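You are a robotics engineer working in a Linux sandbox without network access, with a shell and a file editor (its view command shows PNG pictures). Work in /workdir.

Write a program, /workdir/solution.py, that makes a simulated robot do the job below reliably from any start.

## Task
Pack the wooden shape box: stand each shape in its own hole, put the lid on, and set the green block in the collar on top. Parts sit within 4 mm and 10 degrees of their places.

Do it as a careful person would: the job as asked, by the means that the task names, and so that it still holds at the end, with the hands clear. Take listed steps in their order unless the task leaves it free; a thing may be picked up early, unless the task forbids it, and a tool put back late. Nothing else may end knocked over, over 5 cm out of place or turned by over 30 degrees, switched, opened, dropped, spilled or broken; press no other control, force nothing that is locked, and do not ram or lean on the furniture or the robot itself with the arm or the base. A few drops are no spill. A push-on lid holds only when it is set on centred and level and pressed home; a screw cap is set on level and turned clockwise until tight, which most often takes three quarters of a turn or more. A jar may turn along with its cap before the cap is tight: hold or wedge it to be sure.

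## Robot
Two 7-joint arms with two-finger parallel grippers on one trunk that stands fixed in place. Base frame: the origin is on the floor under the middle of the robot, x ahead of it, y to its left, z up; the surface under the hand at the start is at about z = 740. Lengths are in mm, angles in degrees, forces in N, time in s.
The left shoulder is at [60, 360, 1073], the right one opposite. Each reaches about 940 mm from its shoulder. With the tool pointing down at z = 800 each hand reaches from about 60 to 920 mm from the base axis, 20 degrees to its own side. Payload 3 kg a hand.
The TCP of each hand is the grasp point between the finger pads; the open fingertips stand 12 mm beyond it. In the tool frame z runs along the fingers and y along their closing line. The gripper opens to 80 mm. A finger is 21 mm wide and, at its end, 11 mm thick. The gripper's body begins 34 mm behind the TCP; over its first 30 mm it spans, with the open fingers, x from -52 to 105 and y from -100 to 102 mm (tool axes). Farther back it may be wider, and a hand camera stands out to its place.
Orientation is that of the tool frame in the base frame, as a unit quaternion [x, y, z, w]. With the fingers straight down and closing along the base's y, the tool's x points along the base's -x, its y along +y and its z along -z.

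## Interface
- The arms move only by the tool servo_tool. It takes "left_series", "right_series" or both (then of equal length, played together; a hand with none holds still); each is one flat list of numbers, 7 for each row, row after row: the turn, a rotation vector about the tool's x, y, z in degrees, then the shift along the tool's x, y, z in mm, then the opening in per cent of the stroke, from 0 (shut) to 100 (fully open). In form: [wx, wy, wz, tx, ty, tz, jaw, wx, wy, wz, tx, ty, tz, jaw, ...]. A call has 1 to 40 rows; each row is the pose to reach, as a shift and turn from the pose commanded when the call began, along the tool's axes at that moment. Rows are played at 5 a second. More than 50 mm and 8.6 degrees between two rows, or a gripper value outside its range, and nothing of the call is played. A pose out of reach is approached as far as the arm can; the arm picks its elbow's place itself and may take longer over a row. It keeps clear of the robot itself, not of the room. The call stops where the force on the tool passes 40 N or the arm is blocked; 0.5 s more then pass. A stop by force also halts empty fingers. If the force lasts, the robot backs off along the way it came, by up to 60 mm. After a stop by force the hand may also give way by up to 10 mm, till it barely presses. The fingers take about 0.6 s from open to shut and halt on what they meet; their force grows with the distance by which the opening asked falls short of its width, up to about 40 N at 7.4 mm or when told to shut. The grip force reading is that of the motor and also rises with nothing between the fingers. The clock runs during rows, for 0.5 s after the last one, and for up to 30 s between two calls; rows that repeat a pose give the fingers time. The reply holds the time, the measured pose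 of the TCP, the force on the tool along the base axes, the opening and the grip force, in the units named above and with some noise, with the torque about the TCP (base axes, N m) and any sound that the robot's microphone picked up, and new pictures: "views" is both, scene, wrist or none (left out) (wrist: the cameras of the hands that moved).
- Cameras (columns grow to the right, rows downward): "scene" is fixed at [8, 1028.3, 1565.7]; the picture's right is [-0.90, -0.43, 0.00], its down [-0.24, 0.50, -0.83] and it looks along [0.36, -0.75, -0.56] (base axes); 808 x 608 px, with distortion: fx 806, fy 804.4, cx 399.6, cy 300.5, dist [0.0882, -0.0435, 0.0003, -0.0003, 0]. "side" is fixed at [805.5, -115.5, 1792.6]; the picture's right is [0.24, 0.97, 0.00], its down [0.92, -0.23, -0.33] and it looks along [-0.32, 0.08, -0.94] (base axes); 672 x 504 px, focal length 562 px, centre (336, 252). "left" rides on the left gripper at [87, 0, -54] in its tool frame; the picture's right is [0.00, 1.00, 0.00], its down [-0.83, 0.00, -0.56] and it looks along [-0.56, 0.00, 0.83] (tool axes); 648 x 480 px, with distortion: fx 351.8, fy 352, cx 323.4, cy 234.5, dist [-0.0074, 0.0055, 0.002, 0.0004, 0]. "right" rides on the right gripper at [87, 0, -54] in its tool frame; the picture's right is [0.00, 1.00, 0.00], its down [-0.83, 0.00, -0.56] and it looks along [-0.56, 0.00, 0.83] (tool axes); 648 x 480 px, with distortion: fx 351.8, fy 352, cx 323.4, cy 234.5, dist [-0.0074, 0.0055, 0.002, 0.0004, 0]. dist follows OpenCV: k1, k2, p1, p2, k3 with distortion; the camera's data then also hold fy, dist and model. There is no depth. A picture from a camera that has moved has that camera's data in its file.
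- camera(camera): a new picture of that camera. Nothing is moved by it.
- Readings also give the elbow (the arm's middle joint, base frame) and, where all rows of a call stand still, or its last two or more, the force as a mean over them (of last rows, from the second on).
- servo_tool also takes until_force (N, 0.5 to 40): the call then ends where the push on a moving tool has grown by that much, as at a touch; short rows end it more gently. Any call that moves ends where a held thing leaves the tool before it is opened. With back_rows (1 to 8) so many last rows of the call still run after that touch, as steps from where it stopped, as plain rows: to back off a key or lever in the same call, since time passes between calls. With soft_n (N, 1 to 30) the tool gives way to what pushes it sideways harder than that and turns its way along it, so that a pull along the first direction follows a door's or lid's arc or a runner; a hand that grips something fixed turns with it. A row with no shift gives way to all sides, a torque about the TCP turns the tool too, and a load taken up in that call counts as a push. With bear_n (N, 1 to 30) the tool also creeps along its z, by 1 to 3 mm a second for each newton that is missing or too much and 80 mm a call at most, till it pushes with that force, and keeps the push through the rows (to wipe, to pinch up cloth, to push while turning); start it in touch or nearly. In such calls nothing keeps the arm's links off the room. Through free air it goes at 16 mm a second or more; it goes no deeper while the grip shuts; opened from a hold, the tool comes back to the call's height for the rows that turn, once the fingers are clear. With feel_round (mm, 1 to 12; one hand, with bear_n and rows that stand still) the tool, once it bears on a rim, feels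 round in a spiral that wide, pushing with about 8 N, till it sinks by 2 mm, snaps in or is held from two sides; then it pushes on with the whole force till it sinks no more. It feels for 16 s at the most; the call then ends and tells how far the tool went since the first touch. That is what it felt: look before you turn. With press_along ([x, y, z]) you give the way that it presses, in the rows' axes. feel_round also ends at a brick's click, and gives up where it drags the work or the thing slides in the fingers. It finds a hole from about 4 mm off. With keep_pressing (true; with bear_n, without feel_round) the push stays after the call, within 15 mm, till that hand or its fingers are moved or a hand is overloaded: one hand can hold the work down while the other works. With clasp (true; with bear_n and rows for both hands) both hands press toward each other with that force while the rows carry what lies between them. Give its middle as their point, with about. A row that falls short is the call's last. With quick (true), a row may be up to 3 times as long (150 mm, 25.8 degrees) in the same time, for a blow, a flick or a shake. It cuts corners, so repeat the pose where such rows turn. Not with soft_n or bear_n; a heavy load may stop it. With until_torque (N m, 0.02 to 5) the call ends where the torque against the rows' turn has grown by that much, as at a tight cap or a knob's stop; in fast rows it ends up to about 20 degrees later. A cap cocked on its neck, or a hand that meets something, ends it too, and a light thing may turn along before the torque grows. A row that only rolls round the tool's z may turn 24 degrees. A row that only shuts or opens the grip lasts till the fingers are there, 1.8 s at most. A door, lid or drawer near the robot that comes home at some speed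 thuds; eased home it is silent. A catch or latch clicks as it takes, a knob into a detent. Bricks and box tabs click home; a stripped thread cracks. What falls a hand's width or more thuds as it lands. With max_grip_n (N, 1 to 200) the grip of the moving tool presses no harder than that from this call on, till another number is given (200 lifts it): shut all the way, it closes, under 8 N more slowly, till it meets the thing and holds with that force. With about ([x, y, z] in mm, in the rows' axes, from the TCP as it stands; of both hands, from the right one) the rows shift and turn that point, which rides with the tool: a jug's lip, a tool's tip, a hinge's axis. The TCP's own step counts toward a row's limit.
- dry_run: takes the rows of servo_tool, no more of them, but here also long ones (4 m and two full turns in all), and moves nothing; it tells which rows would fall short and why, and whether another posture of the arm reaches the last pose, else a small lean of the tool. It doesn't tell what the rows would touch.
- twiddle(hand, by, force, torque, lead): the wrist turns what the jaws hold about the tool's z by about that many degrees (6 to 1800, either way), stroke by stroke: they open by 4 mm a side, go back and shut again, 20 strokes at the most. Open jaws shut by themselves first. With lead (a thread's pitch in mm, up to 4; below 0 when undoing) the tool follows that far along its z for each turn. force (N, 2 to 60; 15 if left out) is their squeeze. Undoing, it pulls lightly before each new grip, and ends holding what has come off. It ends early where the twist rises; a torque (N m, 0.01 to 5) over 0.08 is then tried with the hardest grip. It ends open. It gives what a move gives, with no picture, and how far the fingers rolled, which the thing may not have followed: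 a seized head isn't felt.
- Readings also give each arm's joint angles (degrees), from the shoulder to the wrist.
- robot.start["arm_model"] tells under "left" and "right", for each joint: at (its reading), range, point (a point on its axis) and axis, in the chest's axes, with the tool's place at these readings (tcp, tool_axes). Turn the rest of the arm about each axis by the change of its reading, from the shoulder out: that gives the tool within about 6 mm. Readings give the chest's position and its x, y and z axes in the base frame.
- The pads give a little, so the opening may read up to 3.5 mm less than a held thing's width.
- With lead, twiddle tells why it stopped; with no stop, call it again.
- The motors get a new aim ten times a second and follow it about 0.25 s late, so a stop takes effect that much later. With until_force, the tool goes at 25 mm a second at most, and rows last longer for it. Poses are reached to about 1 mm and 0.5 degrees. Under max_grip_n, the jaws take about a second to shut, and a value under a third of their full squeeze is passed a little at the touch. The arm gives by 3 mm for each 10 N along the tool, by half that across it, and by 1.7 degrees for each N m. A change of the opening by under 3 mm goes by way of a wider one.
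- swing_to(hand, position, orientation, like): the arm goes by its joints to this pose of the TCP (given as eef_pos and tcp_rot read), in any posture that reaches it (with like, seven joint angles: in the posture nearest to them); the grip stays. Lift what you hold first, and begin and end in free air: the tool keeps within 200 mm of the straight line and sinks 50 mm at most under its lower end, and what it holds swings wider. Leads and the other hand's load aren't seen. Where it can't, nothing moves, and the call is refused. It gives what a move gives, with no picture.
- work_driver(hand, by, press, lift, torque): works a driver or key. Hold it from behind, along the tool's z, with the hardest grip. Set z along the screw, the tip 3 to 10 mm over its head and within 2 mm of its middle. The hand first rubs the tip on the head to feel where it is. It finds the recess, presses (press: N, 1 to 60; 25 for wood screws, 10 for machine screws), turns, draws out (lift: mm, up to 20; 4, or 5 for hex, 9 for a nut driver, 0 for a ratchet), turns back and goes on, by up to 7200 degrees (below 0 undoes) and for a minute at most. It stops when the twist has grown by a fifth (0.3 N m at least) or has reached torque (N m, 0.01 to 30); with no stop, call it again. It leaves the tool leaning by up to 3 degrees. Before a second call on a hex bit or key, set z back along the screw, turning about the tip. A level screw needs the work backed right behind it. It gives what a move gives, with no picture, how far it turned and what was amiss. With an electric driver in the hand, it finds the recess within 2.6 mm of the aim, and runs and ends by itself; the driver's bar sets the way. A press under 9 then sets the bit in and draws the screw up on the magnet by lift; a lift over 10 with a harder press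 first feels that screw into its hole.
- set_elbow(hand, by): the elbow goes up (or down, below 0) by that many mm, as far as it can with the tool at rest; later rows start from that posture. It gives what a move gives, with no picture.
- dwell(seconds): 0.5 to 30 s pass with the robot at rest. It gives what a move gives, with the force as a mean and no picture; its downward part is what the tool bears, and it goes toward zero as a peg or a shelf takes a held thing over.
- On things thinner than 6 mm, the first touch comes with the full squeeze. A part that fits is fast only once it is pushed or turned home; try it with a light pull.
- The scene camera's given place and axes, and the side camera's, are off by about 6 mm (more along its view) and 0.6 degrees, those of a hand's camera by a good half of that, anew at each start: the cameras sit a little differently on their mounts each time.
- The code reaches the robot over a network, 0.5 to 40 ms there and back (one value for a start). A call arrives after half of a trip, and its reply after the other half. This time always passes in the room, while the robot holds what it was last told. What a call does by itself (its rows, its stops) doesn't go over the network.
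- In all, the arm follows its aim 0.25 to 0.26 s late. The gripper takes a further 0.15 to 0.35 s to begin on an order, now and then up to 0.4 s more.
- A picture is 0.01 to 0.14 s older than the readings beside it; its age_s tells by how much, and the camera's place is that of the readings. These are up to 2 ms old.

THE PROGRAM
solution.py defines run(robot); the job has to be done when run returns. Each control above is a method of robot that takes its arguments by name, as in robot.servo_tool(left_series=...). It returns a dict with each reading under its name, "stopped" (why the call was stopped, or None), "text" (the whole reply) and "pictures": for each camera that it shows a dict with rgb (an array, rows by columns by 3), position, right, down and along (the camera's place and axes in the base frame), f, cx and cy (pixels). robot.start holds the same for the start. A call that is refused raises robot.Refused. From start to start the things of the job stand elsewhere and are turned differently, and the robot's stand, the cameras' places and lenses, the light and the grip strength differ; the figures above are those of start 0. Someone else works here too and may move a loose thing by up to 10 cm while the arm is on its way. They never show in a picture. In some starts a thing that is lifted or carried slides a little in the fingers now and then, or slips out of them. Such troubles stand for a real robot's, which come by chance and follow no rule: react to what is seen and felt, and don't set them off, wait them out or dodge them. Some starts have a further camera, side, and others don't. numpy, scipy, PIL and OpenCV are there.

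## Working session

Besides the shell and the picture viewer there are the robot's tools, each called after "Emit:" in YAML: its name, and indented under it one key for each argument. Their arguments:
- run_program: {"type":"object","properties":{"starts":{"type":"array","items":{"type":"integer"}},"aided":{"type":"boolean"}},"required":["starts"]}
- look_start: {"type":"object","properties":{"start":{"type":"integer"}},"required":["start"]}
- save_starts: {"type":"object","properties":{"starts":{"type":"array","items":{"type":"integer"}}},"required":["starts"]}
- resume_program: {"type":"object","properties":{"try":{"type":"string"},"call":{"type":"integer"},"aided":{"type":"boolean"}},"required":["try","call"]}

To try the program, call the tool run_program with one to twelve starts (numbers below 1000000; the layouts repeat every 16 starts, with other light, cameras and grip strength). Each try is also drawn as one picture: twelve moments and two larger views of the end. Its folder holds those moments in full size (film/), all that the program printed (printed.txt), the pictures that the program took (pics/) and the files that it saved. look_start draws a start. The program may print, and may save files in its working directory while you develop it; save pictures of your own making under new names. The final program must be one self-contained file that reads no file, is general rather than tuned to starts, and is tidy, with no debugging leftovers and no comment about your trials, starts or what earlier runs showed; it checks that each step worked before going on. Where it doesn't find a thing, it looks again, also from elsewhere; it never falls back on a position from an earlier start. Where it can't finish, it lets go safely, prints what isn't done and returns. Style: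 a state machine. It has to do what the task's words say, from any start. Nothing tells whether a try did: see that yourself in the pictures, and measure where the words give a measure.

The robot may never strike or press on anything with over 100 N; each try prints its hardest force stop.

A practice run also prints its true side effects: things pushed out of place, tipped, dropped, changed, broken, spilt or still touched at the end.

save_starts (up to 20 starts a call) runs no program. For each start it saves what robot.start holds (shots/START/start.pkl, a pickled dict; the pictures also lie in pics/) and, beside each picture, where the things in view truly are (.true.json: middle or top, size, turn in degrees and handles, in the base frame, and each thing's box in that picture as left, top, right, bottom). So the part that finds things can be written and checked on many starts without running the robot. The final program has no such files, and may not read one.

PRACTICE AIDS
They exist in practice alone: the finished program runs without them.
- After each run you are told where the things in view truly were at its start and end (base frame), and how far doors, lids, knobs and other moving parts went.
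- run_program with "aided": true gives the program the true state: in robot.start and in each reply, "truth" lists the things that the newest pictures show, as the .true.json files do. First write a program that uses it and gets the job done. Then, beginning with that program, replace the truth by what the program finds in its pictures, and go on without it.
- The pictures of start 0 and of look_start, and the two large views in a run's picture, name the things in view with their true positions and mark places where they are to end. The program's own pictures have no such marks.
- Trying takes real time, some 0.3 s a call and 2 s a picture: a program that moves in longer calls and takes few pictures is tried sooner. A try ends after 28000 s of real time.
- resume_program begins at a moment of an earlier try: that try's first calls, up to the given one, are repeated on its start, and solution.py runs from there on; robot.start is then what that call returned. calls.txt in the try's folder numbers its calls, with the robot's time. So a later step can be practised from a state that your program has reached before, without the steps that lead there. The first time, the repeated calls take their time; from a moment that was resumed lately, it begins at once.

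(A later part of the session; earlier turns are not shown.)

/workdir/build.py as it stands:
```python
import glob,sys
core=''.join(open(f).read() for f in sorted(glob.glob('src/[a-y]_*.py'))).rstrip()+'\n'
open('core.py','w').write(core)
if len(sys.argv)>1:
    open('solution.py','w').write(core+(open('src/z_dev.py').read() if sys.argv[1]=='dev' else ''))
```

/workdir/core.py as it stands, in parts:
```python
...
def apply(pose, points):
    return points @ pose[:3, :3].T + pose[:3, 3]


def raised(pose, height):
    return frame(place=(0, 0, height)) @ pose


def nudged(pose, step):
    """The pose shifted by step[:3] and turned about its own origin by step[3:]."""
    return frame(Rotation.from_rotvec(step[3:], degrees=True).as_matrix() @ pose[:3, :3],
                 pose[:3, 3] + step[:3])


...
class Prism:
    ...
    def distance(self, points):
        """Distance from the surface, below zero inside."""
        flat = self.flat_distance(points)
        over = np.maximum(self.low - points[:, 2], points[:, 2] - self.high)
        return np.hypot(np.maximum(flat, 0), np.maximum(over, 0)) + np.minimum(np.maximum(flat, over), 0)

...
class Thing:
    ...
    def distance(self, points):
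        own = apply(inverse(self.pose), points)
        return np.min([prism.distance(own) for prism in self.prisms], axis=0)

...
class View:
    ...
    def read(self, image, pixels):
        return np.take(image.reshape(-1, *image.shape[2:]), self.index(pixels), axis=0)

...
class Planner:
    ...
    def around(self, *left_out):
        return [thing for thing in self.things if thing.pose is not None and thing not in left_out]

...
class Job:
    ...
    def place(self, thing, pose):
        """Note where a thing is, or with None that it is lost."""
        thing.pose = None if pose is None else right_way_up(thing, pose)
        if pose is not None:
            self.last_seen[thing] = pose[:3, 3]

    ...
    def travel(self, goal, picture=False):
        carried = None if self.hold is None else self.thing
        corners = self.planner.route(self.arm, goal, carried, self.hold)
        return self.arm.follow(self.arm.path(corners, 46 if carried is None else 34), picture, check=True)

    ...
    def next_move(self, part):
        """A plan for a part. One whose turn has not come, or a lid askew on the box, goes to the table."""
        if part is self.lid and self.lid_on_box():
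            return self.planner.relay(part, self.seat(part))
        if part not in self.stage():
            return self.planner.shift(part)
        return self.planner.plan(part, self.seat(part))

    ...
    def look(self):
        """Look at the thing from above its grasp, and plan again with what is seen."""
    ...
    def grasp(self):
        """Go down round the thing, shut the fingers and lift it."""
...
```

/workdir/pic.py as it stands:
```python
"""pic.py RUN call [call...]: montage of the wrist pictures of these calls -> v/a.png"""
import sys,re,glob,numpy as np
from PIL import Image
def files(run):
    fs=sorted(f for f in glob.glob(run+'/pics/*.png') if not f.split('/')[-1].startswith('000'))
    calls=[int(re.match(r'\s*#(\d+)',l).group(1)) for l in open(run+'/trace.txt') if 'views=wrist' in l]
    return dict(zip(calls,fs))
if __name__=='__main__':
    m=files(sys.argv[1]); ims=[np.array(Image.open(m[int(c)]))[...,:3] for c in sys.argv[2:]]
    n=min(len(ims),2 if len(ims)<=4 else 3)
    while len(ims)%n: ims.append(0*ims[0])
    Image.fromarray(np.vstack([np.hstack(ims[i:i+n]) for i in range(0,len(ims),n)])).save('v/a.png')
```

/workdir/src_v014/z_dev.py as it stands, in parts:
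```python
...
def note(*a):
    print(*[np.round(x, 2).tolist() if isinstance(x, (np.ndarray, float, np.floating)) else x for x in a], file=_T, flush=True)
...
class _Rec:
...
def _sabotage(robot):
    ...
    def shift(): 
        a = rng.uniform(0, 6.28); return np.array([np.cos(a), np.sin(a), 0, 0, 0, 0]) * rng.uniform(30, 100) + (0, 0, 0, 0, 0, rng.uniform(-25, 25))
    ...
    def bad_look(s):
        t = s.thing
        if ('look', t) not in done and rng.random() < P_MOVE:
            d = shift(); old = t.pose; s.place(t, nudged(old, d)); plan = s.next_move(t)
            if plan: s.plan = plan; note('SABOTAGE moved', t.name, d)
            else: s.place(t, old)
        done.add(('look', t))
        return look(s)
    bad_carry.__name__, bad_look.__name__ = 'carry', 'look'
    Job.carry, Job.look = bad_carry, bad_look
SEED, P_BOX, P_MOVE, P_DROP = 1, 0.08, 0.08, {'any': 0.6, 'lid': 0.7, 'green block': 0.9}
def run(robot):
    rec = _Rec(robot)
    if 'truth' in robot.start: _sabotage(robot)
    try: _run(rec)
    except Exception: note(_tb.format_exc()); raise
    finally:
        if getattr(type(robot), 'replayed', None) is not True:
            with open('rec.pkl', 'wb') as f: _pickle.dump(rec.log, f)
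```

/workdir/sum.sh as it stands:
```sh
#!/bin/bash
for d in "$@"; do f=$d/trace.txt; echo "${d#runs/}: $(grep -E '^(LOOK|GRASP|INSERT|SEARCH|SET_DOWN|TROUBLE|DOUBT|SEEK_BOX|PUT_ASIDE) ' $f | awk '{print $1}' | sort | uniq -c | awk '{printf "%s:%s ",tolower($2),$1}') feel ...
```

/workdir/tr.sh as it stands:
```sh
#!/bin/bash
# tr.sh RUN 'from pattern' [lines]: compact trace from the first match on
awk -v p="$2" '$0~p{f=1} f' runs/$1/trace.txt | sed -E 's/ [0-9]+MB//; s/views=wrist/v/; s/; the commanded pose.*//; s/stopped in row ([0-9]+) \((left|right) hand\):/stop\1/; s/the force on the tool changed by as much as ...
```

Emit:
run_program:
  starts: [97,100,101,104,105,107,109,111]

```text
start 97: the program ran to its end; ended at 487 s after 196 calls; force stops 0; side effects: none; picture: runs/016_start97/film.png
truly, at the start (base frame, mm): square shape middle [369.0, -191.0, 760.0], turned 112.0 degrees; oval shape middle [622.0, 26.0, 760.0], turned -177.0 degrees; hexagon shape middle [624.0, -192.0, 760.0], turned -46.0 degrees; rectangle shape middle [673.0, -7.0, 760.0], turned 178.0 degrees; diamond shape middle [542.0, -179.0, 760.0], turned 6.0 degrees; star shape middle [799.0, -65.0, 760.0], turned 127.0 degrees; parallelogram shape middle [721.0, -92.0, 760.0], turned 157.0 degrees; clover shape middle [775.0, -250.0, 760.0], turned -62.0 degrees; shape box lid middle [506.0, 477.0, 772.0], turned 133.0 degrees; top block middle [564.0, -8.0, 760.0], turned -20.0 degrees; shape box middle [595.0, 175.0, 764.0], turned -90.0 degrees; shape set leaflet middle [879.0, 239.0, 873.0], turned -95.0 degrees; face plate middle [565.0, -415.0, 748.0], turned -89.0 degrees; battery pack middle [710.0, -330.0, 749.0], turned -84.0 degrees
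truly, at the end (base frame, mm): square shape middle [532.0, 240.0, 790.0], turned 19.0 degrees; oval shape middle [531.0, 176.0, 790.0], turned 180.0 degrees; hexagon shape middle [532.0, 111.0, 790.0], turned 90.0 degrees; rectangle shape middle [595.0, 240.0, 790.0], turned -90.0 degrees; diamond shape middle [595.0, 110.0, 790.0], turned -180.0 degrees; star shape middle [656.0, 238.0, 790.0], turned 125.0 degrees; parallelogram shape middle [659.0, 175.0, 790.0], turned 91.0 degrees; clover shape middle [658.0, 111.0, 790.0], turned -45.0 degrees; shape box lid middle [594.0, 175.0, 802.0], turned 90.0 degrees; top block middle [594.0, 176.0, 840.0], turned -45.0 degrees; face plate middle [565.0, -415.0, 748.0], turned -89.0 degrees; rumble motor middle [695.0, -460.0, 751.0], turned -90.0 degrees; console case middle [598.0, -715.0, 761.0], turned -90.0 degrees; joystick module middle [700.0, -520.0, 758.0], turned -78.0 degrees; rumble motor middle [695.0, -405.0, 751.0], turned -90.0 degrees
The box is packed.

start 100: the program ran to its end; ended at 474 s after 194 calls; force stops 0; side effects: none; picture: runs/016_start100/film.png
truly, at the start (base frame, mm): square shape middle [494.0, -125.0, 760.0], turned -104.0 degrees; oval shape middle [578.0, -46.0, 760.0], turned 36.0 degrees; hexagon shape middle [392.0, -37.0, 760.0], turned -53.0 degrees; rectangle shape middle [678.0, 16.0, 760.0], turned -161.0 degrees; diamond shape middle [401.0, -240.0, 760.0], turned 102.0 degrees; star shape middle [772.0, -99.0, 760.0], turned -44.0 degrees; parallelogram shape middle [655.0, -117.0, 760.0], turned -170.0 degrees; clover shape middle [500.0, -11.0, 760.0], turned -124.0 degrees; shape box lid middle [452.0, 459.0, 772.0], turned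 167.0 degrees; top block middle [687.0, -232.0, 760.0], turned 66.0 degrees; shape box middle [595.0, 175.0, 764.0], turned -90.0 degrees; battery pack middle [710.0, -330.0, 749.0], turned -84.0 degrees; rumble motor middle [695.0, -405.0, 751.0], turned -90.0 degrees; face plate middle [565.0, -415.0, 748.0], turned -89.0 degrees; tennis ball middle [851.0, -212.0, 777.0], turned 63.0 degrees; shape set leaflet middle [871.0, 208.0, 873.0], turned -100.0 degrees
truly, at the end (base frame, mm): square shape middle [530.0, 239.0, 790.0], turned -161.0 degrees; oval shape middle [531.0, 175.0, 790.0], turned 0.0 degrees; hexagon shape middle [530.0, 111.0, 790.0], turned 30.0 degrees; rectangle shape middle [596.0, 239.0, 790.0], turned -90.0 degrees; diamond shape middle [595.0, 112.0, 790.0], turned -180.0 degrees; star shape middle [658.0, 240.0, 790.0], turned 54.0 degrees; parallelogram shape middle [660.0, 174.0, 790.0], turned 90.0 degrees; clover shape middle [659.0, 111.0, 790.0], turned -134.0 degrees; shape box lid middle [595.0, 174.0, 802.0], turned 0.0 degrees; top block middle [595.0, 175.0, 840.0], turned 45.0 degrees; face plate middle [565.0, -415.0, 748.0], turned -89.0 degrees; rumble motor middle [695.0, -460.0, 751.0], turned -90.0 degrees; console case middle [598.0, -715.0, 761.0], turned -90.0 degrees; joystick module middle [700.0, -520.0, 758.0], turned -78.0 degrees; rumble motor middle [695.0, -405.0, 751.0], turned -90.0 degrees
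The box is packed.

start 101: the program ran to its end; ended at 453 s after 187 calls; force stops 0; side effects: none; picture: runs/016_start101/film.png
truly, at the start (base frame, mm): square shape middle [763.0, -147.0, 760.0], turned 136.0 degrees; oval shape middle [693.0, -318.0, 760.0], turned -45.0 degrees; hexagon shape middle [663.0, -241.0, 760.0], turned -37.0 degrees; rectangle shape middle [704.0, -130.0, 760.0], turned -28.0 degrees; diamond shape middle [532.0, -94.0, 760.0], turned -19.0 degrees; star shape middle [770.0, -244.0, 760.0], turned 126.0 degrees; parallelogram shape middle [805.0, 34.0, 760.0], turned 27.0 degrees; clover shape middle [574.0, -190.0, 760.0], turned -159.0 degrees; shape box lid middle [608.0, 393.0, 772.0], turned 31.0 degrees; top block middle [528.0, -300.0, 760.0], turned -23.0 degrees; shape box middle [645.0, 75.0, 764.0], turned -90.0 degrees
truly, at the end (base frame, mm): square shape middle [581.0, 139.0, 790.0], turned 110.0 degrees; oval shape middle [581.0, 75.0, 790.0], turned 0.0 degrees; hexagon shape middle [580.0, 10.0, 790.0], turned -30.0 degrees; rectangle shape middle [646.0, 140.0, 790.0], turned -89.0 degrees; diamond shape middle [645.0, 11.0, 790.0], turned 0.0 degrees; star shape middle [707.0, 140.0, 790.0], turned 54.0 degrees; parallelogram shape middle [709.0, 76.0, 790.0], turned 90.0 degrees; clover shape middle [710.0, 10.0, 790.0], turned -135.0 degrees; shape box lid middle [646.0, 74.0, 802.0], turned 0.0 degrees; top block middle [646.0, 74.0, 840.0], turned -2.0 degrees; face plate middle [615.0, -515.0, 748.0], turned -89.0 degrees
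The box is packed.

start 104: the program ran to its end; ended at 435 s after 176 calls; force stops 0; side effects: none; picture: runs/016_start104/film.png
truly, at the start (base frame, mm): square shape middle [451.0, -259.0, 760.0], turned -101.0 degrees; oval shape middle [398.0, 108.0, 760.0], turned 70.0 degrees; hexagon shape middle [653.0, -120.0, 760.0], turned 120.0 degrees; rectangle shape middle [669.0, -269.0, 760.0], turned -176.0 degrees; diamond shape middle [616.0, -282.0, 760.0], turned 94.0 degrees; star shape middle [736.0, -230.0, 760.0], turned 148.0 degrees; parallelogram shape middle [500.0, -265.0, 760.0], turned 91.0 degrees; clover shape middle [540.0, -94.0, 760.0], turned -34.0 degrees; shape box lid middle [464.0, 361.0, 772.0], turned -146.0 degrees; top block middle [623.0, -194.0, 760.0], turned -129.0 degrees; shape box middle [595.0, 75.0, 764.0], turned -90.0 degrees; shape set leaflet middle [899.0, 33.0, 873.0], turned -94.0 degrees; face plate middle [565.0, -515.0, 748.0], turned -89.0 degrees; battery pack middle [710.0, -430.0, 749.0], turned -84.0 degrees
truly, at the end (base frame, mm): square shape middle [531.0, 140.0, 790.0], turned 110.0 degrees; oval shape middle [532.0, 75.0, 790.0], turned -180.0 degrees; hexagon shape middle [532.0, 10.0, 790.0], turned 150.0 degrees; rectangle shape middle [595.0, 140.0, 790.0], turned -90.0 degrees; diamond shape middle [595.0, 10.0, 790.0], turned -179.0 degrees; star shape middle [660.0, 137.0, 790.0], turned -162.0 degrees; parallelogram shape middle [659.0, 75.0, 790.0], turned 89.0 degrees; clover shape middle [660.0, 10.0, 790.0], turned -45.0 degrees; shape box lid middle [595.0, 75.0, 802.0], turned 90.0 degrees; top block middle [595.0, 74.0, 840.0], turned -135.0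 degrees; face plate middle [565.0, -515.0, 748.0], turned -89.0 degrees; rumble motor middle [695.0, -505.0, 751.0], turned -90.0 degrees; rumble motor middle [695.0, -560.0, 751.0], turned -90.0 degrees; battery pack middle [710.0, -430.0, 749.0], turned -84.0 degrees; folded orange shorts middle [444.0, 811.0, 762.0], turned -89.0 degrees; joystick module middle [700.0, -620.0, 758.0], turned -78.0 degrees
The box is packed.

start 105: the program ran to its end; ended at 470 s after 194 calls; force stops 0; side effects: none; picture: runs/016_start105/film.png
truly, at the start (base frame, mm): square shape middle [486.0, -222.0, 760.0], turned -174.0 degrees; oval shape middle [449.0, -35.0, 760.0], turned -83.0 degrees; hexagon shape middle [631.0, -246.0, 760.0], turned -148.0 degrees; rectangle shape middle [695.0, -36.0, 760.0], turned -130.0 degrees; diamond shape middle [610.0, -173.0, 760.0], turned 102.0 degrees; star shape middle [769.0, -195.0, 760.0], turned 82.0 degrees; parallelogram shape middle [409.0, -102.0, 760.0], turned 150.0 degrees; clover shape middle [599.0, -71.0, 760.0], turned 133.0 degrees; shape box lid middle [468.0, 401.0, 772.0], turned -118.0 degrees; top block middle [305.0, -21.0, 760.0], turned -159.0 degrees; battery pack middle [710.0, -380.0, 749.0], turned -84.0 degrees; tennis ball middle [825.0, -345.0, 777.0], turned 52.0 degrees; rumble motor middle [695.0, -455.0, 751.0], turned -90.0 degrees; face plate middle [565.0, -465.0, 748.0], turned -89.0 degrees; shape box middle [595.0, 125.0, 764.0], turned -90.0 degrees; brass thumb nut middle [750.0, -455.0, 748.0], turned -90.0 degrees
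truly, at the end (base frame, mm): square shape middle [531.0, 190.0, 790.0], turned 19.0 degrees; oval shape middle [531.0, 125.0, 790.0], turned -179.0 degrees; hexagon shape middle [532.0, 61.0, 790.0], turned -90.0 degrees; rectangle shape middle [595.0, 190.0, 790.0], turned 90.0 degrees; diamond shape middle [595.0, 61.0, 790.0], turned 180.0 degrees; star shape middle [657.0, 190.0, 790.0], turned 53.0 degrees; parallelogram shape middle [660.0, 125.0, 790.0], turned -91.0 degrees; clover shape middle [659.0, 60.0, 790.0], turned 135.0 degrees; shape box lid middle [595.0, 124.0, 802.0], turned 90.0 degrees; top block middle [594.0, 125.0, 840.0], turned -45.0 degrees; face plate middle [565.0, -465.0, 748.0], turned -89.0 degrees; rumble motor middle [695.0, -455.0, 751.0], turned -90.0 degrees; rumble motor middle [695.0, -510.0, 751.0], turned -90.0 degrees; joystick module middle [700.0, -570.0, 758.0], turned -78.0 degrees; battery pack middle [710.0, -380.0, 749.0], turned -84.0 degrees
Trouble: stopped in row 9 (left hand): the held thing left the tool; the commanded pose is now the measured one
The lid slipped out of the fingers.
The box is packed.

start 107: the program ran to its end; ended at 468 s after 189 calls; force stops 0; side effects: none; picture: runs/016_start107/film.png
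truly, at the start (base frame, mm): square shape middle [756.0, -6.0, 760.0], turned 11.0 degrees; oval shape middle [752.0, -103.0, 760.0], turned 163.0 degrees; hexagon shape middle [532.0, -174.0, 760.0], turned 72.0 degrees; rectangle shape middle [349.0, -112.0, 760.0], turned 14.0 degrees; diamond shape middle [657.0, -141.0, 760.0], turned -8.0 degrees; star shape middle [472.0, -248.0, 760.0], turned -31.0 degrees; parallelogram shape middle [489.0, -373.0, 760.0], turned 79.0 degrees; clover shape middle [550.0, -338.0, 760.0], turned 100.0 degrees; shape box lid middle [576.0, 327.0, 772.0], turned 135.0 degrees; top block middle [610.0, -225.0, 760.0], turned -27.0 degrees; shape box middle [595.0, 25.0, 764.0], turned -90.0 degrees; shape set leaflet middle [903.0, -1.0, 873.0], turned -85.0 degrees
truly, at the end (base frame, mm): square shape middle [530.0, 89.0, 790.0], turned 20.0 degrees; oval shape middle [531.0, 26.0, 790.0], turned 179.0 degrees; hexagon shape middle [530.0, -39.0, 790.0], turned -151.0 degrees; rectangle shape middle [595.0, 89.0, 790.0], turned 91.0 degrees; diamond shape middle [595.0, -40.0, 790.0], turned 0.0 degrees; star shape middle [661.0, 89.0, 790.0], turned -91.0 degrees; parallelogram shape middle [660.0, 26.0, 790.0], turned -91.0 degrees; clover shape middle [659.0, -39.0, 790.0], turned 44.0 degrees; shape box lid middle [595.0, 24.0, 802.0], turned 0.0 degrees; top block middle [595.0, 25.0, 840.0], turned 135.0 degrees; face plate middle [565.0, -565.0, 748.0], turned -89.0 degrees; rumble motor middle [695.0, -555.0, 751.0], turned -90.0 degrees; battery pack middle [710.0, -480.0, 749.0], turned -84.0 degrees; rumble motor middle [695.0, -610.0, 751.0], turned -90.0 degrees
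The box is packed.

start 109: the program ran to its end; ended at 560 s after 229 calls; force stops 0; side effects: none; picture: runs/016_start109/film.png
truly, at the start (base frame, mm): square shape middle [802.0, 257.0, 760.0], turned -68.0 degrees; oval shape middle [795.0, 184.0, 760.0], turned 126.0 degrees; hexagon shape middle [709.0, -191.0, 760.0], turned -100.0 degrees; rectangle shape middle [593.0, 71.0, 760.0], turned 155.0 degrees; diamond shape middle [428.0, 35.0, 760.0], turned -76.0 degrees; star shape middle [540.0, -48.0, 760.0], turned -157.0 degrees; parallelogram shape middle [473.0, -103.0, 760.0], turned -36.0 degrees; clover shape middle [668.0, 25.0, 760.0], turned -141.0 degrees; shape box lid middle [673.0, 542.0, 772.0], turned 90.0 degrees; top block middle [579.0, -136.0, 760.0], turned 58.0 degrees; shape box middle [645.0, 225.0, 764.0], turned -90.0 degrees; face plate middle [615.0, -365.0, 748.0], turned -89.0 degrees; battery pack middle [760.0, -280.0, 749.0], turned -84.0 degrees; rumble motor middle [745.0, -355.0, 751.0], turned -90.0 degrees; brass thumb nut middle [800.0, -355.0, 748.0], turned -90.0 degrees; rumble motor middle [745.0, -410.0, 751.0], turned -90.0 degrees
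truly, at the end (base frame, mm): square shape middle [581.0, 288.0, 790.0], turned -160.0 degrees; oval shape middle [581.0, 225.0, 790.0], turned -1.0 degrees; hexagon shape middle [581.0, 161.0, 790.0], turned 89.0 degrees; rectangle shape middle [645.0, 289.0, 790.0], turned 91.0 degrees; diamond shape middle [645.0, 161.0, 790.0], turned 1.0 degrees; star shape middle [710.0, 288.0, 790.0], turned -162.0 degrees; parallelogram shape middle [709.0, 224.0, 790.0], turned -90.0 degrees; clover shape middle [709.0, 161.0, 790.0], turned -135.0 degrees; shape box lid middle [644.0, 226.0, 802.0], turned 0.0 degrees; top block middle [645.0, 226.0, 840.0], turned 44.0 degrees; face plate middle [615.0, -365.0, 748.0], turned -89.0 degrees; console case middle [648.0, -665.0, 761.0], turned -90.0 degrees
Trouble: stopped in row 21 (right hand): the held thing left the tool; the commanded pose is now the measured one
The hexagon slipped out of the fingers.
Trouble: stopped in row 17 (left hand): the held thing left the tool; the commanded pose is now the measured one
The green block slipped out of the fingers.
The box is packed.

start 111: the program ran to its end; ended at 444 s after 187 calls; force stops 0; side effects: none; picture: runs/016_start111/film.png
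truly, at the start (base frame, mm): square shape middle [759.0, -158.0, 760.0], turned 27.0 degrees; oval shape middle [563.0, -29.0, 760.0], turned 129.0 degrees; hexagon shape middle [487.0, 37.0, 760.0], turned 108.0 degrees; rectangle shape middle [460.0, 171.0, 760.0], turned -110.0 degrees; diamond shape middle [730.0, -25.0, 760.0], turned -39.0 degrees; star shape middle [519.0, -281.0, 760.0], turned -126.0 degrees; parallelogram shape middle [557.0, -138.0, 760.0], turned 42.0 degrees; clover shape middle [647.0, -103.0, 760.0], turned 17.0 degrees; shape box lid middle [698.0, 400.0, 772.0], turned 89.0 degrees; top block middle [851.0, -84.0, 760.0], turned -89.0 degrees; shape box middle [645.0, 125.0, 764.0], turned -90.0 degrees; shape set leaflet middle [957.0, 172.0, 873.0], turned -92.0 degrees; face plate middle [615.0, -465.0, 748.0], turned -89.0 degrees; battery pack middle [760.0, -380.0, 749.0], turned -84.0 degrees
truly, at the end (base frame, mm): square shape middle [581.0, 190.0, 790.0], turned 110.0 degrees; oval shape middle [581.0, 125.0, 790.0], turned 180.0 degrees; hexagon shape middle [581.0, 60.0, 790.0], turned 30.0 degrees; diamond shape middle [645.0, 61.0, 790.0], turned 2.0 degrees; star shape middle [709.0, 187.0, 790.0], turned -162.0 degrees; parallelogram shape middle [709.0, 125.0, 790.0], turned 89.0 degrees; clover shape middle [710.0, 61.0, 790.0], turned -135.0 degrees; shape box lid middle [645.0, 126.0, 802.0], turned 90.0 degrees; top block middle [644.0, 126.0, 840.0], turned -92.0 degrees; face plate middle [615.0, -465.0, 748.0], turned -89.0 degrees
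The box is packed.
```

```bash
cd /workdir; ./sum.sh runs/016*; ./tr.sh 016_start105 TROUBLE 30; ./tr.sh 016_start111 INSPECT 16 all | grep -E '#|rect'; python3 pic.py runs/016_start111 $(./tr.sh 016_start111 INSPECT 16 all | grep ' v *$' | sed -E 's/ *#([0-9]+).*/\1/' | head -2) $(./tr.sh 016_start111 CONFIRM 6 all | grep ' v *$' | sed -E 's/ *#([0-9]+).*/\1/'| head -1)
```

```text
016_start100: grasp:11 insert:10 look:11  feel:0 holderF:0 unmapped:0 cal:2 92s 319MB
016_start101: grasp:11 insert:10 look:12 search:1  feel:0 holderF:0 unmapped:0 cal:2 90s 316MB
016_start104: grasp:10 insert:10 look:10  feel:0 holderF:0 unmapped:0 cal:2 81s 318MB
016_start105: grasp:11 insert:10 look:11 search:1 trouble:1  feel:0 holderF:0 unmapped:0 cal:2 84s 321MB
016_start107: grasp:11 insert:10 look:12 search:1  feel:0 holderF:0 unmapped:0 cal:2 83s 316MB
016_start109: grasp:15 insert:10 look:15 search:2 trouble:2  feel:0 holderF:0 unmapped:0 cal:2 104s 317MB
016_start111: grasp:11 insert:10 look:11  feel:0 holderF:0 unmapped:0 cal:2 78s 317MB
016_start97: grasp:11 insert:10 look:11  feel:1 holderF:0 unmapped:0 cal:2 95s 319MB
TROUBLE stop9 the held thing left the tool
RECOVER lid 71s
CHOOSE lid 71s
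SEARCH lid 71s
  seated lid False q 0.04 sup 0.39 n 201 [3,-6.7,0.5,-0.3,1.1]
  located True [466,396,740,63,0] truth None
CHOOSE lid 74s
INSPECT lid 74s
  seated star True q 0.90 sup 0.90 n 80 [0.5,-0.4,-0.1,-0.4,0.5]
  seated parallelogram True q 0.91 sup 0.91 n 64 [-0.7,0.9,0.4,-1.2,1.7]
  seated clover True q 0.80 sup 0.80 n 87 [0.7,0.4,0,0.2,0.3]
  seated rectangle True q 0.89 sup 0.89 n 79 [-1.2,-0.2,0.2,-0.1,0.8]
  seated diamond True q 0.91 sup 0.91 n 64 [0.3,0.3,-0.6,-0.2,0.4]
  seated square True q 0.66 sup 0.66 n 82 [-0.8,0.4,0.5,-0.2,0.5]
  seated oval True q 0.92 sup 0.92 n 75 [-0.2,0.1,-0.3,0.4,0.3]
  seated hexagon True q 0.85 sup 0.85 n 66 [0.2,1,-0.1,0.5,0.6]
CHOOSE lid 78s
  plan lid left packs 2.26 pick [466,396,804,18,0,0] put [595,125,833,-135,-0,-0] w 48.74 61.74
LOOK lid 78s
  thing True q 0.90 sup 0.90 n 200 [465.65,396.03,740.32,62.47,0]
  plan lid left packs 0.05 pick [466,396,804,17,0,-0] put [595,125,833,-135,-0,-0] w 48.74 61.74
GRASP lid 79s
CARRY lid 80s
  hold 0.53 moved [0.3,0,-0.6,0.2,0.6,0.4]
INSERT lid 80s
  hold 0.52 moved [0.1,0.1,-0,-0.1,0,-0.6]
RELEASE lid 81s
  seated lid True q 0.97 sup 0.97 n 200 [-0,0,-0,-0,0]
CHOOSE lid 81s
  plan green block left packs 2.48 pick [304,-21,775,-115,-0,-0] put [595,124,855,-135,0,-0] w 33.31 46.31
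  #149 r 358.6 [379.1,-480,1030.6] w 80 F [-0.3,0.1,0.1] 
  #151 l 362.6 [632.7,133.4,942.7] w 80.1 F [-0.4,-0.2,-0.8] v 
  #153 l 366.4 [663.4,124.9,942.2] w 80.1 F [0.2,0.9,0.1] v 
  seated rectangle True q 0.94 sup 0.94 n 80 [-0.3,0.3,0.5,0.3,0.3]
```

View /workdir/v/a.png

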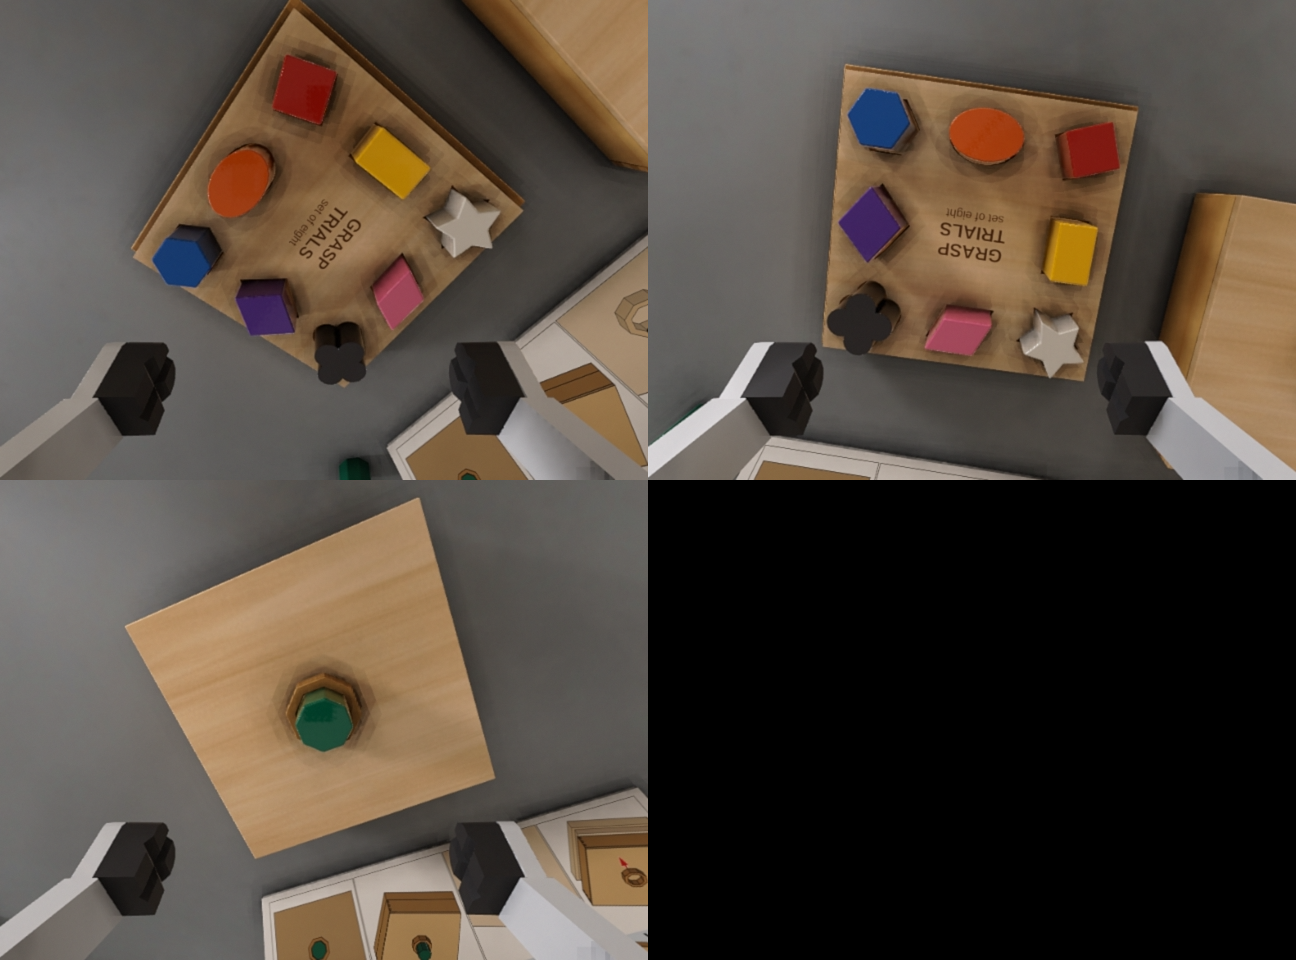

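```bash
cd /workdir && for r in 97 100 101 107 109 111; do echo "== $r"; python3 - $r <<'EOF'
import sys,re
L=open(f'/workdir/runs/016_start{sys.argv[1]}/trace.txt').read().splitlines()
idx=[i for i,l in enumerate(L) if re.match('[A-Z_]+ ',l)]
st=[L[i].split()[0] for i in idx]
for k in range(len(idx)-1):
    if (st[k]=='GRASP' and st[k+1] not in('CARRY','TROUBLE')) or (st[k]=='LOOK' and st[k+1]!='GRASP') or st[k]=='SEARCH':
        for l in L[idx[k]-(2 if st[k]=='GRASP' else 0):idx[k+1]]:
            if st[k]!='SEARCH' or not l.startswith('  #'): print(re.sub(r'\.0\b','',l).replace(', ',',')[:125])
        if st[k]=='GRASP': print('   ->',st[k+1],[l for l in L[idx[k+1]:] if l.startswith('  thing')][0][:90])
EOF
done
```

```text
== 97
  thing True q 0.94 sup 0.94 n 64 [672.43,-7.21,759.89,178.01,0]
  plan rectangle left packs 1.36 pick [672,-7,775,-92,-0,0] put [595,239,805,0,0,0] w 24 37
GRASP rectangle 61s 319MB
  #68 l 191 [672.4,-8.1,804.3] w 37.1 F [0.5,-0.8,0.1] views=wrist 
   -> LOOK   thing True q 0.85 sup 0.85 n 53 [625.62, -85.86, 759.88, -0.54, 0.0]
== 100
  thing True q 0.73 sup 0.73 n 74 [500.52,-11.19,759.87,11.21,0]
  plan clover left packs 0.04 pick [501,-11,775,-124,0,-0] put [659,111,805,-135,-0,0] w 36.09 49.09
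GRASP clover 46s 319MB
  #53 l 144.6 [500.3,-11.6,804.7] w 48.9 F [0.1,-0.6,-0.9] views=wrist 
   -> LOOK   thing True q 0.08 sup 0.34 n 59 [408.43, -25.09, 759.87, 87.57, 0.0]
== 101
  thing True q 0.83 sup 0.83 n 60 [663.27,-241.08,759.54,22.34,0]
  plan hexagon right packs 0.04 pick [663,-241,774,82,0,0] put [581,11,805,30,0,-0] w 33.18 46.18
GRASP hexagon 60s 316MB
  #115 r 278.5 [663.1,-240.1,804.9] w 45.8 F [0.5,-0.6,-1.1] views=wrist 
   -> LOOK   thing False q 0.64 sup 0.64 n 47 [714.32, -157.67, 759.54, 27.52, 0.0]
LOOK hexagon 60s 316MB
  #117 r 280.9 [663.2,-241.9,860.4] w 47.7 F [0,-0.1,-0.1] views=wrist 
  thing False q 0.64 sup 0.64 n 47 [714.32,-157.67,759.54,27.52,0]
SEARCH hexagon 61s 316MB
  holder True [645.99,75.77,739.15,-90.35,0.04]
  seated hexagon False q 0.00 sup 0.00 n 0 [0,-1.5,0,-9.6,0]
  tumbled 0.72 [714.16,-158.06,759.5,29.09,0.05]
  located True [714,-158,760,29,0] truth None
== 107
  thing True q 0.96 sup 0.96 n 69 [471.17,-248.96,759.97,41.36,0]
  plan star right packs 0.04 pick [469,-250,775,113,-0,-0] put [660,91,805,-18,-0,-0] w 38.33 51.33
GRASP star 41s 316MB
  #37 r 106.8 [468.8,-250.2,804.9] w 51.3 F [0.2,-0.2,-0.1] views=wrist 
   -> LOOK   thing False q 0.00 sup 0.00 n 35 [403.78, -366.06, 759.97, 45.0, 0.0]
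LOOK star 42s 316MB
  #39 r 109.2 [469.4,-249.8,859.9] w 51.3 F [0.4,-0.7,-0.1] views=wrist 
  thing False q 0.00 sup 0.00 n 35 [403.78,-366.06,759.97,45,0]
SEARCH star 42s 316MB
  holder True [594.51,24.84,740.28,-89.94,0.03]
  seated star False q 0.00 sup 0.00 n 0 [-0,-1.5,0,-9.1,0]
  located True [398,-221,760,26,0] truth None
== 109
  thing True q 0.92 sup 0.92 n 60 [801.93,257.2,760.39,21.82,0]
  plan square left packs 0.04 pick [802,257,775,22,-0,-0] put [581,289,805,-70,0,-0] w 28.3 41.3
GRASP square 53s 317MB
  #104 l 251 [802,257.1,806.1] w 41.1 F [0.4,-0.4,0.7] views=wrist 
   -> LOOK   thing True q 0.09 sup 0.43 n 60 [787.25, 187.29, 760.39, 12.44, 0.0]
SEARCH hexagon 61s 317MB
  holder True [645.11,224.87,741.12,-90.07,0.14]
  seated hexagon False q 0.20 sup 0.31 n 84 [-1.5,0,-2.2,-0.8,1.2]
  located True [633,19,760,37,0] truth None
SEARCH green block 72s 317MB
  holder True [644.04,225.56,770.17,-90.18,0.12]
  seated green block False q 0.18 sup 0.27 n 117 [0.1,-1.1,-1.2,-5.5,1.8]
  located True [622,100,760,21,0] truth None
  thing True q 0.57 sup 1.00 n 22 [622.47,99.67,760.38,18.85,0]
  plan green block left packs 20.99 pick [622,100,776,-86,10,-0] put [644,225,856,30,10,0] w 35.7 48.7
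GRASP green block 82s 317MB
  #199 l 479.5 [622.5,99.8,805.6] w 49 F [-0.1,0.6,-0.1] views=wrist 
  #200 l 482.2 [622.9,99.5,782.5] w 49 F [-0.3,-0.4,-0.1] until_force=6 stopped in row 10 (left hand): the force on the tool 
  #201 l 483.9 [622.3,99.3,842.5] w 49 F [-0.7,0.1,0.4] 
   -> CHOOSE   thing True q 0.75 sup 0.75 n 40 [622.14, 99.57, 760.38, 18.36, 0.0]
  thing True q 0.62 sup 0.62 n 64 [622.38,99.85,760.38,9.81,0]
  plan green block right packs 23.3 pick [622,100,777,100,-20,-0] put [644,225,857,45,-20,0] w 33.31 46.31
GRASP green block 94s 317MB
  #208 r 510.6 [622.2,98.6,807.1] w 45.9 F [0.1,0.3,0.3] views=wrist 
   -> LOOK   thing True q 0.81 sup 0.81 n 64 [621.85, 99.28, 760.39, 20.85, 0.0]
== 111
  thing True q 0.91 sup 0.91 n 64 [459.48,170.21,759.56,69.13,0]
  plan rectangle left packs 0.06 pick [459,170,774,-111,-0,-0] put [644,189,804,-90,-0,-0] w 37.8 50.8
GRASP rectangle 51s 317MB
  #78 l 204.8 [459.8,169.1,803.8] w 50.7 F [0.2,1.2,0.4] views=wrist 
   -> LOOK   thing True q 0.83 sup 0.83 n 59 [466.25, 97.12, 759.55, 69.53, 0.0]
```

```bash
cd /workdir && cat > t32.py <<'EOF'
"""things whose pose jumped between two sightings with no grip in between"""
import glob,re,sys,numpy as np
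for f in sorted(glob.glob('runs/%s*/trace.txt'%sys.argv[1])):
    pos={}; out=[]; plan=None; txt=open(f).read()
    if 'SABOTAGE' in txt: continue
    for l in txt.splitlines():
        m=re.match(r'([A-Z_]+) (.*?) ?\d+s',l)
        if m: st,cur=m.groups()
        if m and st in('CARRY','TROUBLE'): pos.pop(cur,None)
        if l.startswith('TROUBLE'): pos.pop(cur,None)
        m=re.match(r'  map (.*) (\[.*\])',l)
        if m: pos[m.group(1)]=eval(m.group(2))[:2]
        m=re.match(r'  plan (.*) (left|right) \S+ \S+ pick (\[.*?\])',l)
        if m:
            p=eval(m.group(3))[:2]; n=m.group(1)
            if n in pos and np.hypot(*np.subtract(p,pos[n]))>18: out.append('%s %.0f (%s)'%(n,np.hypot(*np.subtract(p,pos[n])),st))
            pos[n]=p
        m=re.match(r'  holder True (\[.*\])',l)
        if m:
            p=eval(m.group(1))[:2]
            if np.hypot(*np.subtract(p,pos['box']))>6: out.append('BOX %.0f'%np.hypot(*np.subtract(p,pos['box'])))
            pos['box']=p
    print(f.split('/')[1][1:].replace('_start','/'),*out,end=' | ')
EOF
python3 t32.py 01
```

```text
10/37 | 10/38 square 60 (LOOK) | 10/42 | 10/43 rectangle 18 (CHOOSE) | 10/47 | 10/49 | 11/50 | 11/55 | 11/56 | 11/57 | 11/60 parallelogram 88 (LOOK) | 11/61 | 11/62 clover 98 (LOOK) | 15/70 | 15/80 | 15/83 | 15/87 | 15/90 | 16/100 clover 78 (LOOK) | 16/101 hexagon 97 (CHOOSE) | 16/104 | 16/105 | 16/107 star 78 (CHOOSE) | 16/109 square 43 (LOOK) | 16/111 rectangle 72 (LOOK) | 16/97 rectangle 92 (LOOK) | 
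```

```bash
cd /workdir && python3 - <<'EOF'
f='src/z_dev.py'; s=open(f).read()
s=s.replace('''        done.add(('look', t))
        return look(s)
''','''        done.add(('look', t))
        r = look(s)
        if r.__name__ == 'grasp' and t.name in LATE and ('late', t) not in done:
            done.add(('late', t)); old, before = t.pose, s.plan
            for _ in range(20):
                d = shift(); s.place(t, nudged(old, d))
                if min(o.distance(apply(t.pose, t.hull)).min() for o in s.around(t)) < 8: continue
                plan = s.next_move(t)
                if plan and plan.grasp.arm is s.arm:
                    s.plan = plan; note('SABOTAGE late move', t.name, d); s.travel(raised(plan.grasp.tool, 100)); return r
            s.place(t, old); s.plan = before
        return r
''')
s=s.replace("SEED, P_BOX, P_MOVE, P_DROP = 1, 0.08, 0.08, {'any': 0.6, 'lid': 0.7, 'green block': 0.9}","SEED, P_BOX, P_MOVE, P_DROP, LATE = 1, 0.0, 0.0, {'any': 0.0}, ('lid', 'green block')")
open(f,'w').write(s)
EOF
python3 build.py dev; python3 -c "import solution"; rm -f trace.txt
```

```text
(no output)
```

Emit:
run_program:
  starts: [114,118,124]
  aided: true

```text
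start 114: the program ran to its end; ended at 695 s after 263 calls; force stops 0; side effects: none; picture: runs/017_start114/film.png
truly, at the start (base frame, mm): square shape middle [508.0, -149.0, 760.0], turned 94.0 degrees; oval shape middle [397.0, 170.0, 760.0], turned 145.0 degrees; hexagon shape middle [730.0, -139.0, 760.0], turned 6.0 degrees; rectangle shape middle [753.0, 115.0, 760.0], turned -112.0 degrees; diamond shape middle [653.0, -78.0, 760.0], turned -41.0 degrees; star shape middle [436.0, 3.0, 760.0], turned -99.0 degrees; parallelogram shape middle [540.0, -64.0, 760.0], turned -151.0 degrees; clover shape middle [331.0, -148.0, 760.0], turned -75.0 degrees; shape box lid middle [590.0, 473.0, 772.0], turned 61.0 degrees; top block middle [674.0, 8.0, 760.0], turned -74.0 degrees; battery pack middle [710.0, -330.0, 749.0], turned -84.0 degrees; shape box middle [595.0, 175.0, 764.0], turned -90.0 degrees; rumble motor middle [695.0, -405.0, 751.0], turned -90.0 degrees; tennis ball middle [830.0, -305.0, 777.0], turned 81.0 degrees; face plate middle [565.0, -415.0, 748.0], turned -89.0 degrees; brass thumb nut middle [750.0, -405.0, 748.0], turned -90.0 degrees
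truly, at the end (base frame, mm): square shape middle [531.0, 238.0, 790.0], turned 112.0 degrees; oval shape middle [531.0, 174.0, 790.0], turned 180.0 degrees; hexagon shape middle [531.0, 110.0, 790.0], turned 150.0 degrees; rectangle shape middle [595.0, 238.0, 790.0], turned -90.0 degrees; diamond shape middle [595.0, 111.0, 790.0], turned -179.0 degrees; star shape middle [660.0, 238.0, 790.0], turned -90.0 degrees; parallelogram shape middle [658.0, 175.0, 790.0], turned 91.0 degrees; clover shape middle [659.0, 110.0, 790.0], turned -136.0 degrees; shape box lid middle [596.0, 175.0, 802.0], turned 0.0 degrees; top block middle [597.0, 176.0, 840.0], turned 0.0 degrees; face plate middle [565.0, -415.0, 748.0], turned -89.0 degrees; rumble motor middle [695.0, -460.0, 751.0], turned -90.0 degrees; console case middle [598.0, -715.0, 761.0], turned -90.0 degrees; joystick module middle [700.0, -520.0, 758.0], turned -78.0 degrees; rumble motor middle [695.0, -405.0, 751.0], turned -90.0 degrees
Trouble: stopped in row 9 (left hand): the held thing left the tool; the commanded pose is now the measured one
The clover slipped out of the fingers.
The box is packed.

start 118: the program ran to its end; ended at 502 s after 205 calls; force stops 0; side effects: none; picture: runs/017_start118/film.png
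truly, at the start (base frame, mm): square shape middle [700.0, -279.0, 760.0], turned -146.0 degrees; oval shape middle [592.0, -203.0, 760.0], turned 63.0 degrees; hexagon shape middle [485.0, -225.0, 760.0], turned -169.0 degrees; rectangle shape middle [606.0, -315.0, 760.0], turned -38.0 degrees; diamond shape middle [691.0, -149.0, 760.0], turned 69.0 degrees; star shape middle [464.0, -386.0, 760.0], turned -107.0 degrees; parallelogram shape middle [777.0, -369.0, 760.0], turned -136.0 degrees; clover shape middle [404.0, 45.0, 760.0], turned -117.0 degrees; shape box lid middle [574.0, 331.0, 772.0], turned 137.0 degrees; top block middle [347.0, -164.0, 760.0], turned 18.0 degrees; shape box middle [595.0, 25.0, 764.0], turned -90.0 degrees; battery pack middle [710.0, -480.0, 749.0], turned -84.0 degrees; face plate middle [565.0, -565.0, 748.0], turned -89.0 degrees; rumble motor middle [695.0, -555.0, 751.0], turned -90.0 degrees; brass thumb nut middle [750.0, -555.0, 748.0], turned -90.0 degrees; shape set leaflet middle [841.0, 84.0, 873.0], turned -92.0 degrees
truly, at the end (base frame, mm): square shape middle [532.0, 91.0, 790.0], turned 110.0 degrees; oval shape middle [531.0, 25.0, 790.0], turned 179.0 degrees; hexagon shape middle [530.0, -38.0, 790.0], turned -90.0 degrees; rectangle shape middle [595.0, 90.0, 790.0], turned -90.0 degrees; diamond shape middle [595.0, -40.0, 790.0], turned -180.0 degrees; star shape middle [661.0, 90.0, 790.0], turned -90.0 degrees; parallelogram shape middle [659.0, 25.0, 790.0], turned -89.0 degrees; clover shape middle [659.0, -38.0, 790.0], turned -135.0 degrees; shape box lid middle [596.0, 24.0, 802.0], turned 90.0 degrees; top block middle [597.0, 24.0, 840.0], turned -45.0 degrees; face plate middle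 [565.0, -565.0, 748.0], turned -89.0 degrees; folded orange shorts middle [444.0, 761.0, 762.0], turned -89.0 degrees; folded orange shorts middle [449.0, 770.0, 747.0], turned -91.0 degrees; rumble motor middle [695.0, -555.0, 751.0], turned -90.0 degrees; battery pack middle [710.0, -480.0, 749.0], turned -84.0 degrees; rumble motor middle [695.0, -610.0, 751.0], turned -90.0 degrees
The box is packed.

start 124: the program ran to its end; ended at 494 s after 208 calls; force stops 0; side effects: none; picture: runs/017_start124/film.png
truly, at the start (base frame, mm): square shape middle [622.0, -131.0, 760.0], turned 148.0 degrees; oval shape middle [388.0, -273.0, 760.0], turned 33.0 degrees; hexagon shape middle [685.0, -392.0, 760.0], turned 116.0 degrees; rectangle shape middle [534.0, -216.0, 760.0], turned -96.0 degrees; diamond shape middle [614.0, -203.0, 760.0], turned 71.0 degrees; star shape middle [617.0, -274.0, 760.0], turned -27.0 degrees; parallelogram shape middle [735.0, -144.0, 760.0], turned -70.0 degrees; clover shape middle [566.0, -128.0, 760.0], turned -5.0 degrees; shape box lid middle [577.0, 341.0, 772.0], turned 70.0 degrees; top block middle [692.0, -293.0, 760.0], turned -147.0 degrees; shape box middle [595.0, 25.0, 764.0], turned -90.0 degrees; battery pack middle [710.0, -480.0, 749.0], turned -84.0 degrees; shape set leaflet middle [902.0, 156.0, 873.0], turned -90.0 degrees; tennis ball middle [865.0, -280.0, 777.0], turned 50.0 degrees; face plate middle [565.0, -565.0, 748.0], turned -89.0 degrees; odds dish middle [865.0, -280.0, 753.0], turned 50.0 degrees
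truly, at the end (base frame, mm): square shape middle [532.0, 90.0, 790.0], turned 110.0 degrees; oval shape middle [530.0, 25.0, 790.0], turned 0.0 degrees; hexagon shape middle [532.0, -39.0, 790.0], turned -90.0 degrees; rectangle shape middle [596.0, 89.0, 790.0], turned -90.0 degrees; diamond shape middle [595.0, -39.0, 790.0], turned 0.0 degrees; parallelogram shape middle [660.0, 25.0, 790.0], turned 89.0 degrees; clover shape middle [658.0, -39.0, 790.0], turned -45.0 degrees; shape box lid middle [595.0, 24.0, 802.0], turned -90.0 degrees; top block middle [594.0, 23.0, 840.0], turned 0.0 degrees; face plate middle [565.0, -565.0, 748.0], turned -89.0 degrees; folded orange shorts middle [444.0, 761.0, 762.0], turned -89.0 degrees; folded orange shorts middle [449.0, 770.0, 747.0], turned -91.0 degrees; rumble motor middle [695.0, -555.0, 751.0], turned -90.0 degrees; battery pack middle [710.0, -480.0, 749.0], turned -84.0 degrees; rumble motor middle [695.0, -610.0, 751.0], turned -90.0 degrees
The box is packed.
```

```bash
cd /workdir && ./sum.sh runs/017*; for r in 114 118 124; do echo == $r; ./tr.sh 017_start$r 'late move lid' 17 all | cut -c1-110 | grep -v holder; done; grep 'seated star' runs/017_start124/trace.txt | tail -1; grep '^GRASP\|^LOOK\|^SEARCH\|^SET_D' runs/017_start114/trace.txt | awk '{printf "%s:%s ",substr($1,1,2),$2}'
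```

```text
017_start114: grasp:14 insert:10 look:16 search:3 set_down:1 trouble:1  feel:2 holderF:2 unmapped:0 cal:2 170s 320MB
017_start118: grasp:12 insert:10 look:14 search:2  feel:0 holderF:0 unmapped:0 cal:2 94s 316MB
017_start124: grasp:12 insert:10 look:13 search:1  feel:0 holderF:0 unmapped:0 cal:2 90s 320MB
== 114
SABOTAGE late move lid [17.58,86.44,0,0,0,20.5]
  #207 l 569.3 [604.3,559,903.7] w 62.1 F [0.1,0.2,-0.4] 
GRASP lid 154s
  #208 l 571 [608.6,560.4,833.2] w 62.1 F [-0.3,0.4,0.6] v 
LOOK lid 154s
  #210 l 572.9 [606.6,557.6,902.1] w 62.1 F [-0.6,0,0.5] v 
  thing False q 0.00 sup 0.02 n 206 [614.65,559.13,740.08,80.94,0]
SEARCH lid 155s
  #212 l 577.9 [552.3,610,1035.2] w 80 F [0.2,0.6,1.3] v 
  #214 l 583.3 [592.2,488.5,1032.8] w 80 F [0,-0.4,-0.8] v 
  #216 l 587.3 [599.4,558.7,1043.5] w 80 F [-0.3,-0.6,-0.1] v 
  seated lid False q 0.00 sup 0.31 n 49 [-0.1,-0.5,0.3,0.1,0.5]
  located True [589,473,740,61,0] truth (216,[590,473,772],61,0)
CHOOSE lid 158s
INSPECT lid 158s
  #218 l 594.8 [584.9,185.3,941.9] w 80 F [-0.9,-0.2,0] v 
== 118
SABOTAGE late move lid [-25.12,21.78,0,0,0,23.64]
  #149 l 378.8 [548.4,352.2,902.4] w 62.1 F [-0.2,-0.3,0.2] 
GRASP lid 80s
  #150 l 380.5 [547.8,352.5,832.1] w 62.1 F [0.4,0.5,0.2] v 
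LOOK lid 80s
  #152 l 382.4 [549.4,352.8,903.9] w 62.1 F [0,0.3,-0.1] v 
  thing False q 0.00 sup 0.03 n 193 [556.94,349.63,739.67,67.85,0]
SEARCH lid 80s
  #154 l 386.2 [514.2,419,1041.2] w 79.7 F [1.2,0.4,0.2] v 
  #156 l 391.7 [507.3,288.1,1036.6] w 79.7 F [-0.5,-0.6,-0.3] v 
  #158 l 395.8 [540.8,356.6,1051.7] w 79.7 F [0.5,-0.5,0] v 
  seated lid False q 0.00 sup 0.27 n 98 [13.1,-2,-0.5,-3,2.5]
  located True [574,330,740,47,0] truth (158,[574,331,772],137,0)
CHOOSE lid 83s
INSPECT lid 83s
  #160 l 402.4 [587.6,38.7,948.8] w 79.7 F [-0.2,-0.1,0.2] v 
== 124
SABOTAGE late move lid [23.26,-90.09,0,0,0,20.91]
  #154 l 374.5 [599.1,250.3,904.8] w 61.9 F [-0.2,0.2,0.1] 
GRASP lid 77s
  #155 l 376.2 [600.9,249.2,833.2] w 61.9 F [0.4,0.2,-0.2] v 
LOOK lid 77s
  #157 l 378 [599.6,251.9,903.5] w 61.9 F [-0.7,-0.1,0.4] v 
  thing False q 0.02 sup 0.15 n 193 [600.16,242.83,739.75,90.02,0.01]
SEARCH lid 77s
  #159 l 382.8 [577.7,317,1035.9] w 80 F [0.6,0,1] v 
  #161 l 388.2 [552.9,193.5,1034.7] w 80 F [0.3,-0.1,0.7] v 
  #163 l 392.2 [591.7,248.6,1045.1] w 80 F [0,-0.2,0.3] v 
  seated lid False q 0.05 sup 0.16 n 497 [2.9,9.6,-4,-0.2,2.5]
  located True [577,340,740,70,0] truth (163,[577,341,772],70,0)
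CHOOSE lid 80s
INSPECT lid 80s
  #165 l 398.7 [590.5,32.9,946.2] w 80 F [-0.2,-0.3,-0.5] v 
  seated star True q 0.93 sup 0.93 n 81 [-1.2, 0.4, -0.4, 0.0, 0.7]
LO:star GR:star LO:parallelogram GR:parallelogram LO:clover GR:clover SE:clover LO:rectangle GR:rectangle LO:diamond GR:diamond LO:square GR:square LO:oval GR:oval LO:hexagon GR:hexagon LO:clover SE:clover LO:clover GR:clover SE:clover LO:clover GR:clover LO:lid GR:lid LO:lid SE:lid LO:lid GR:lid LO:green GR:green LO:green GR:green 
```

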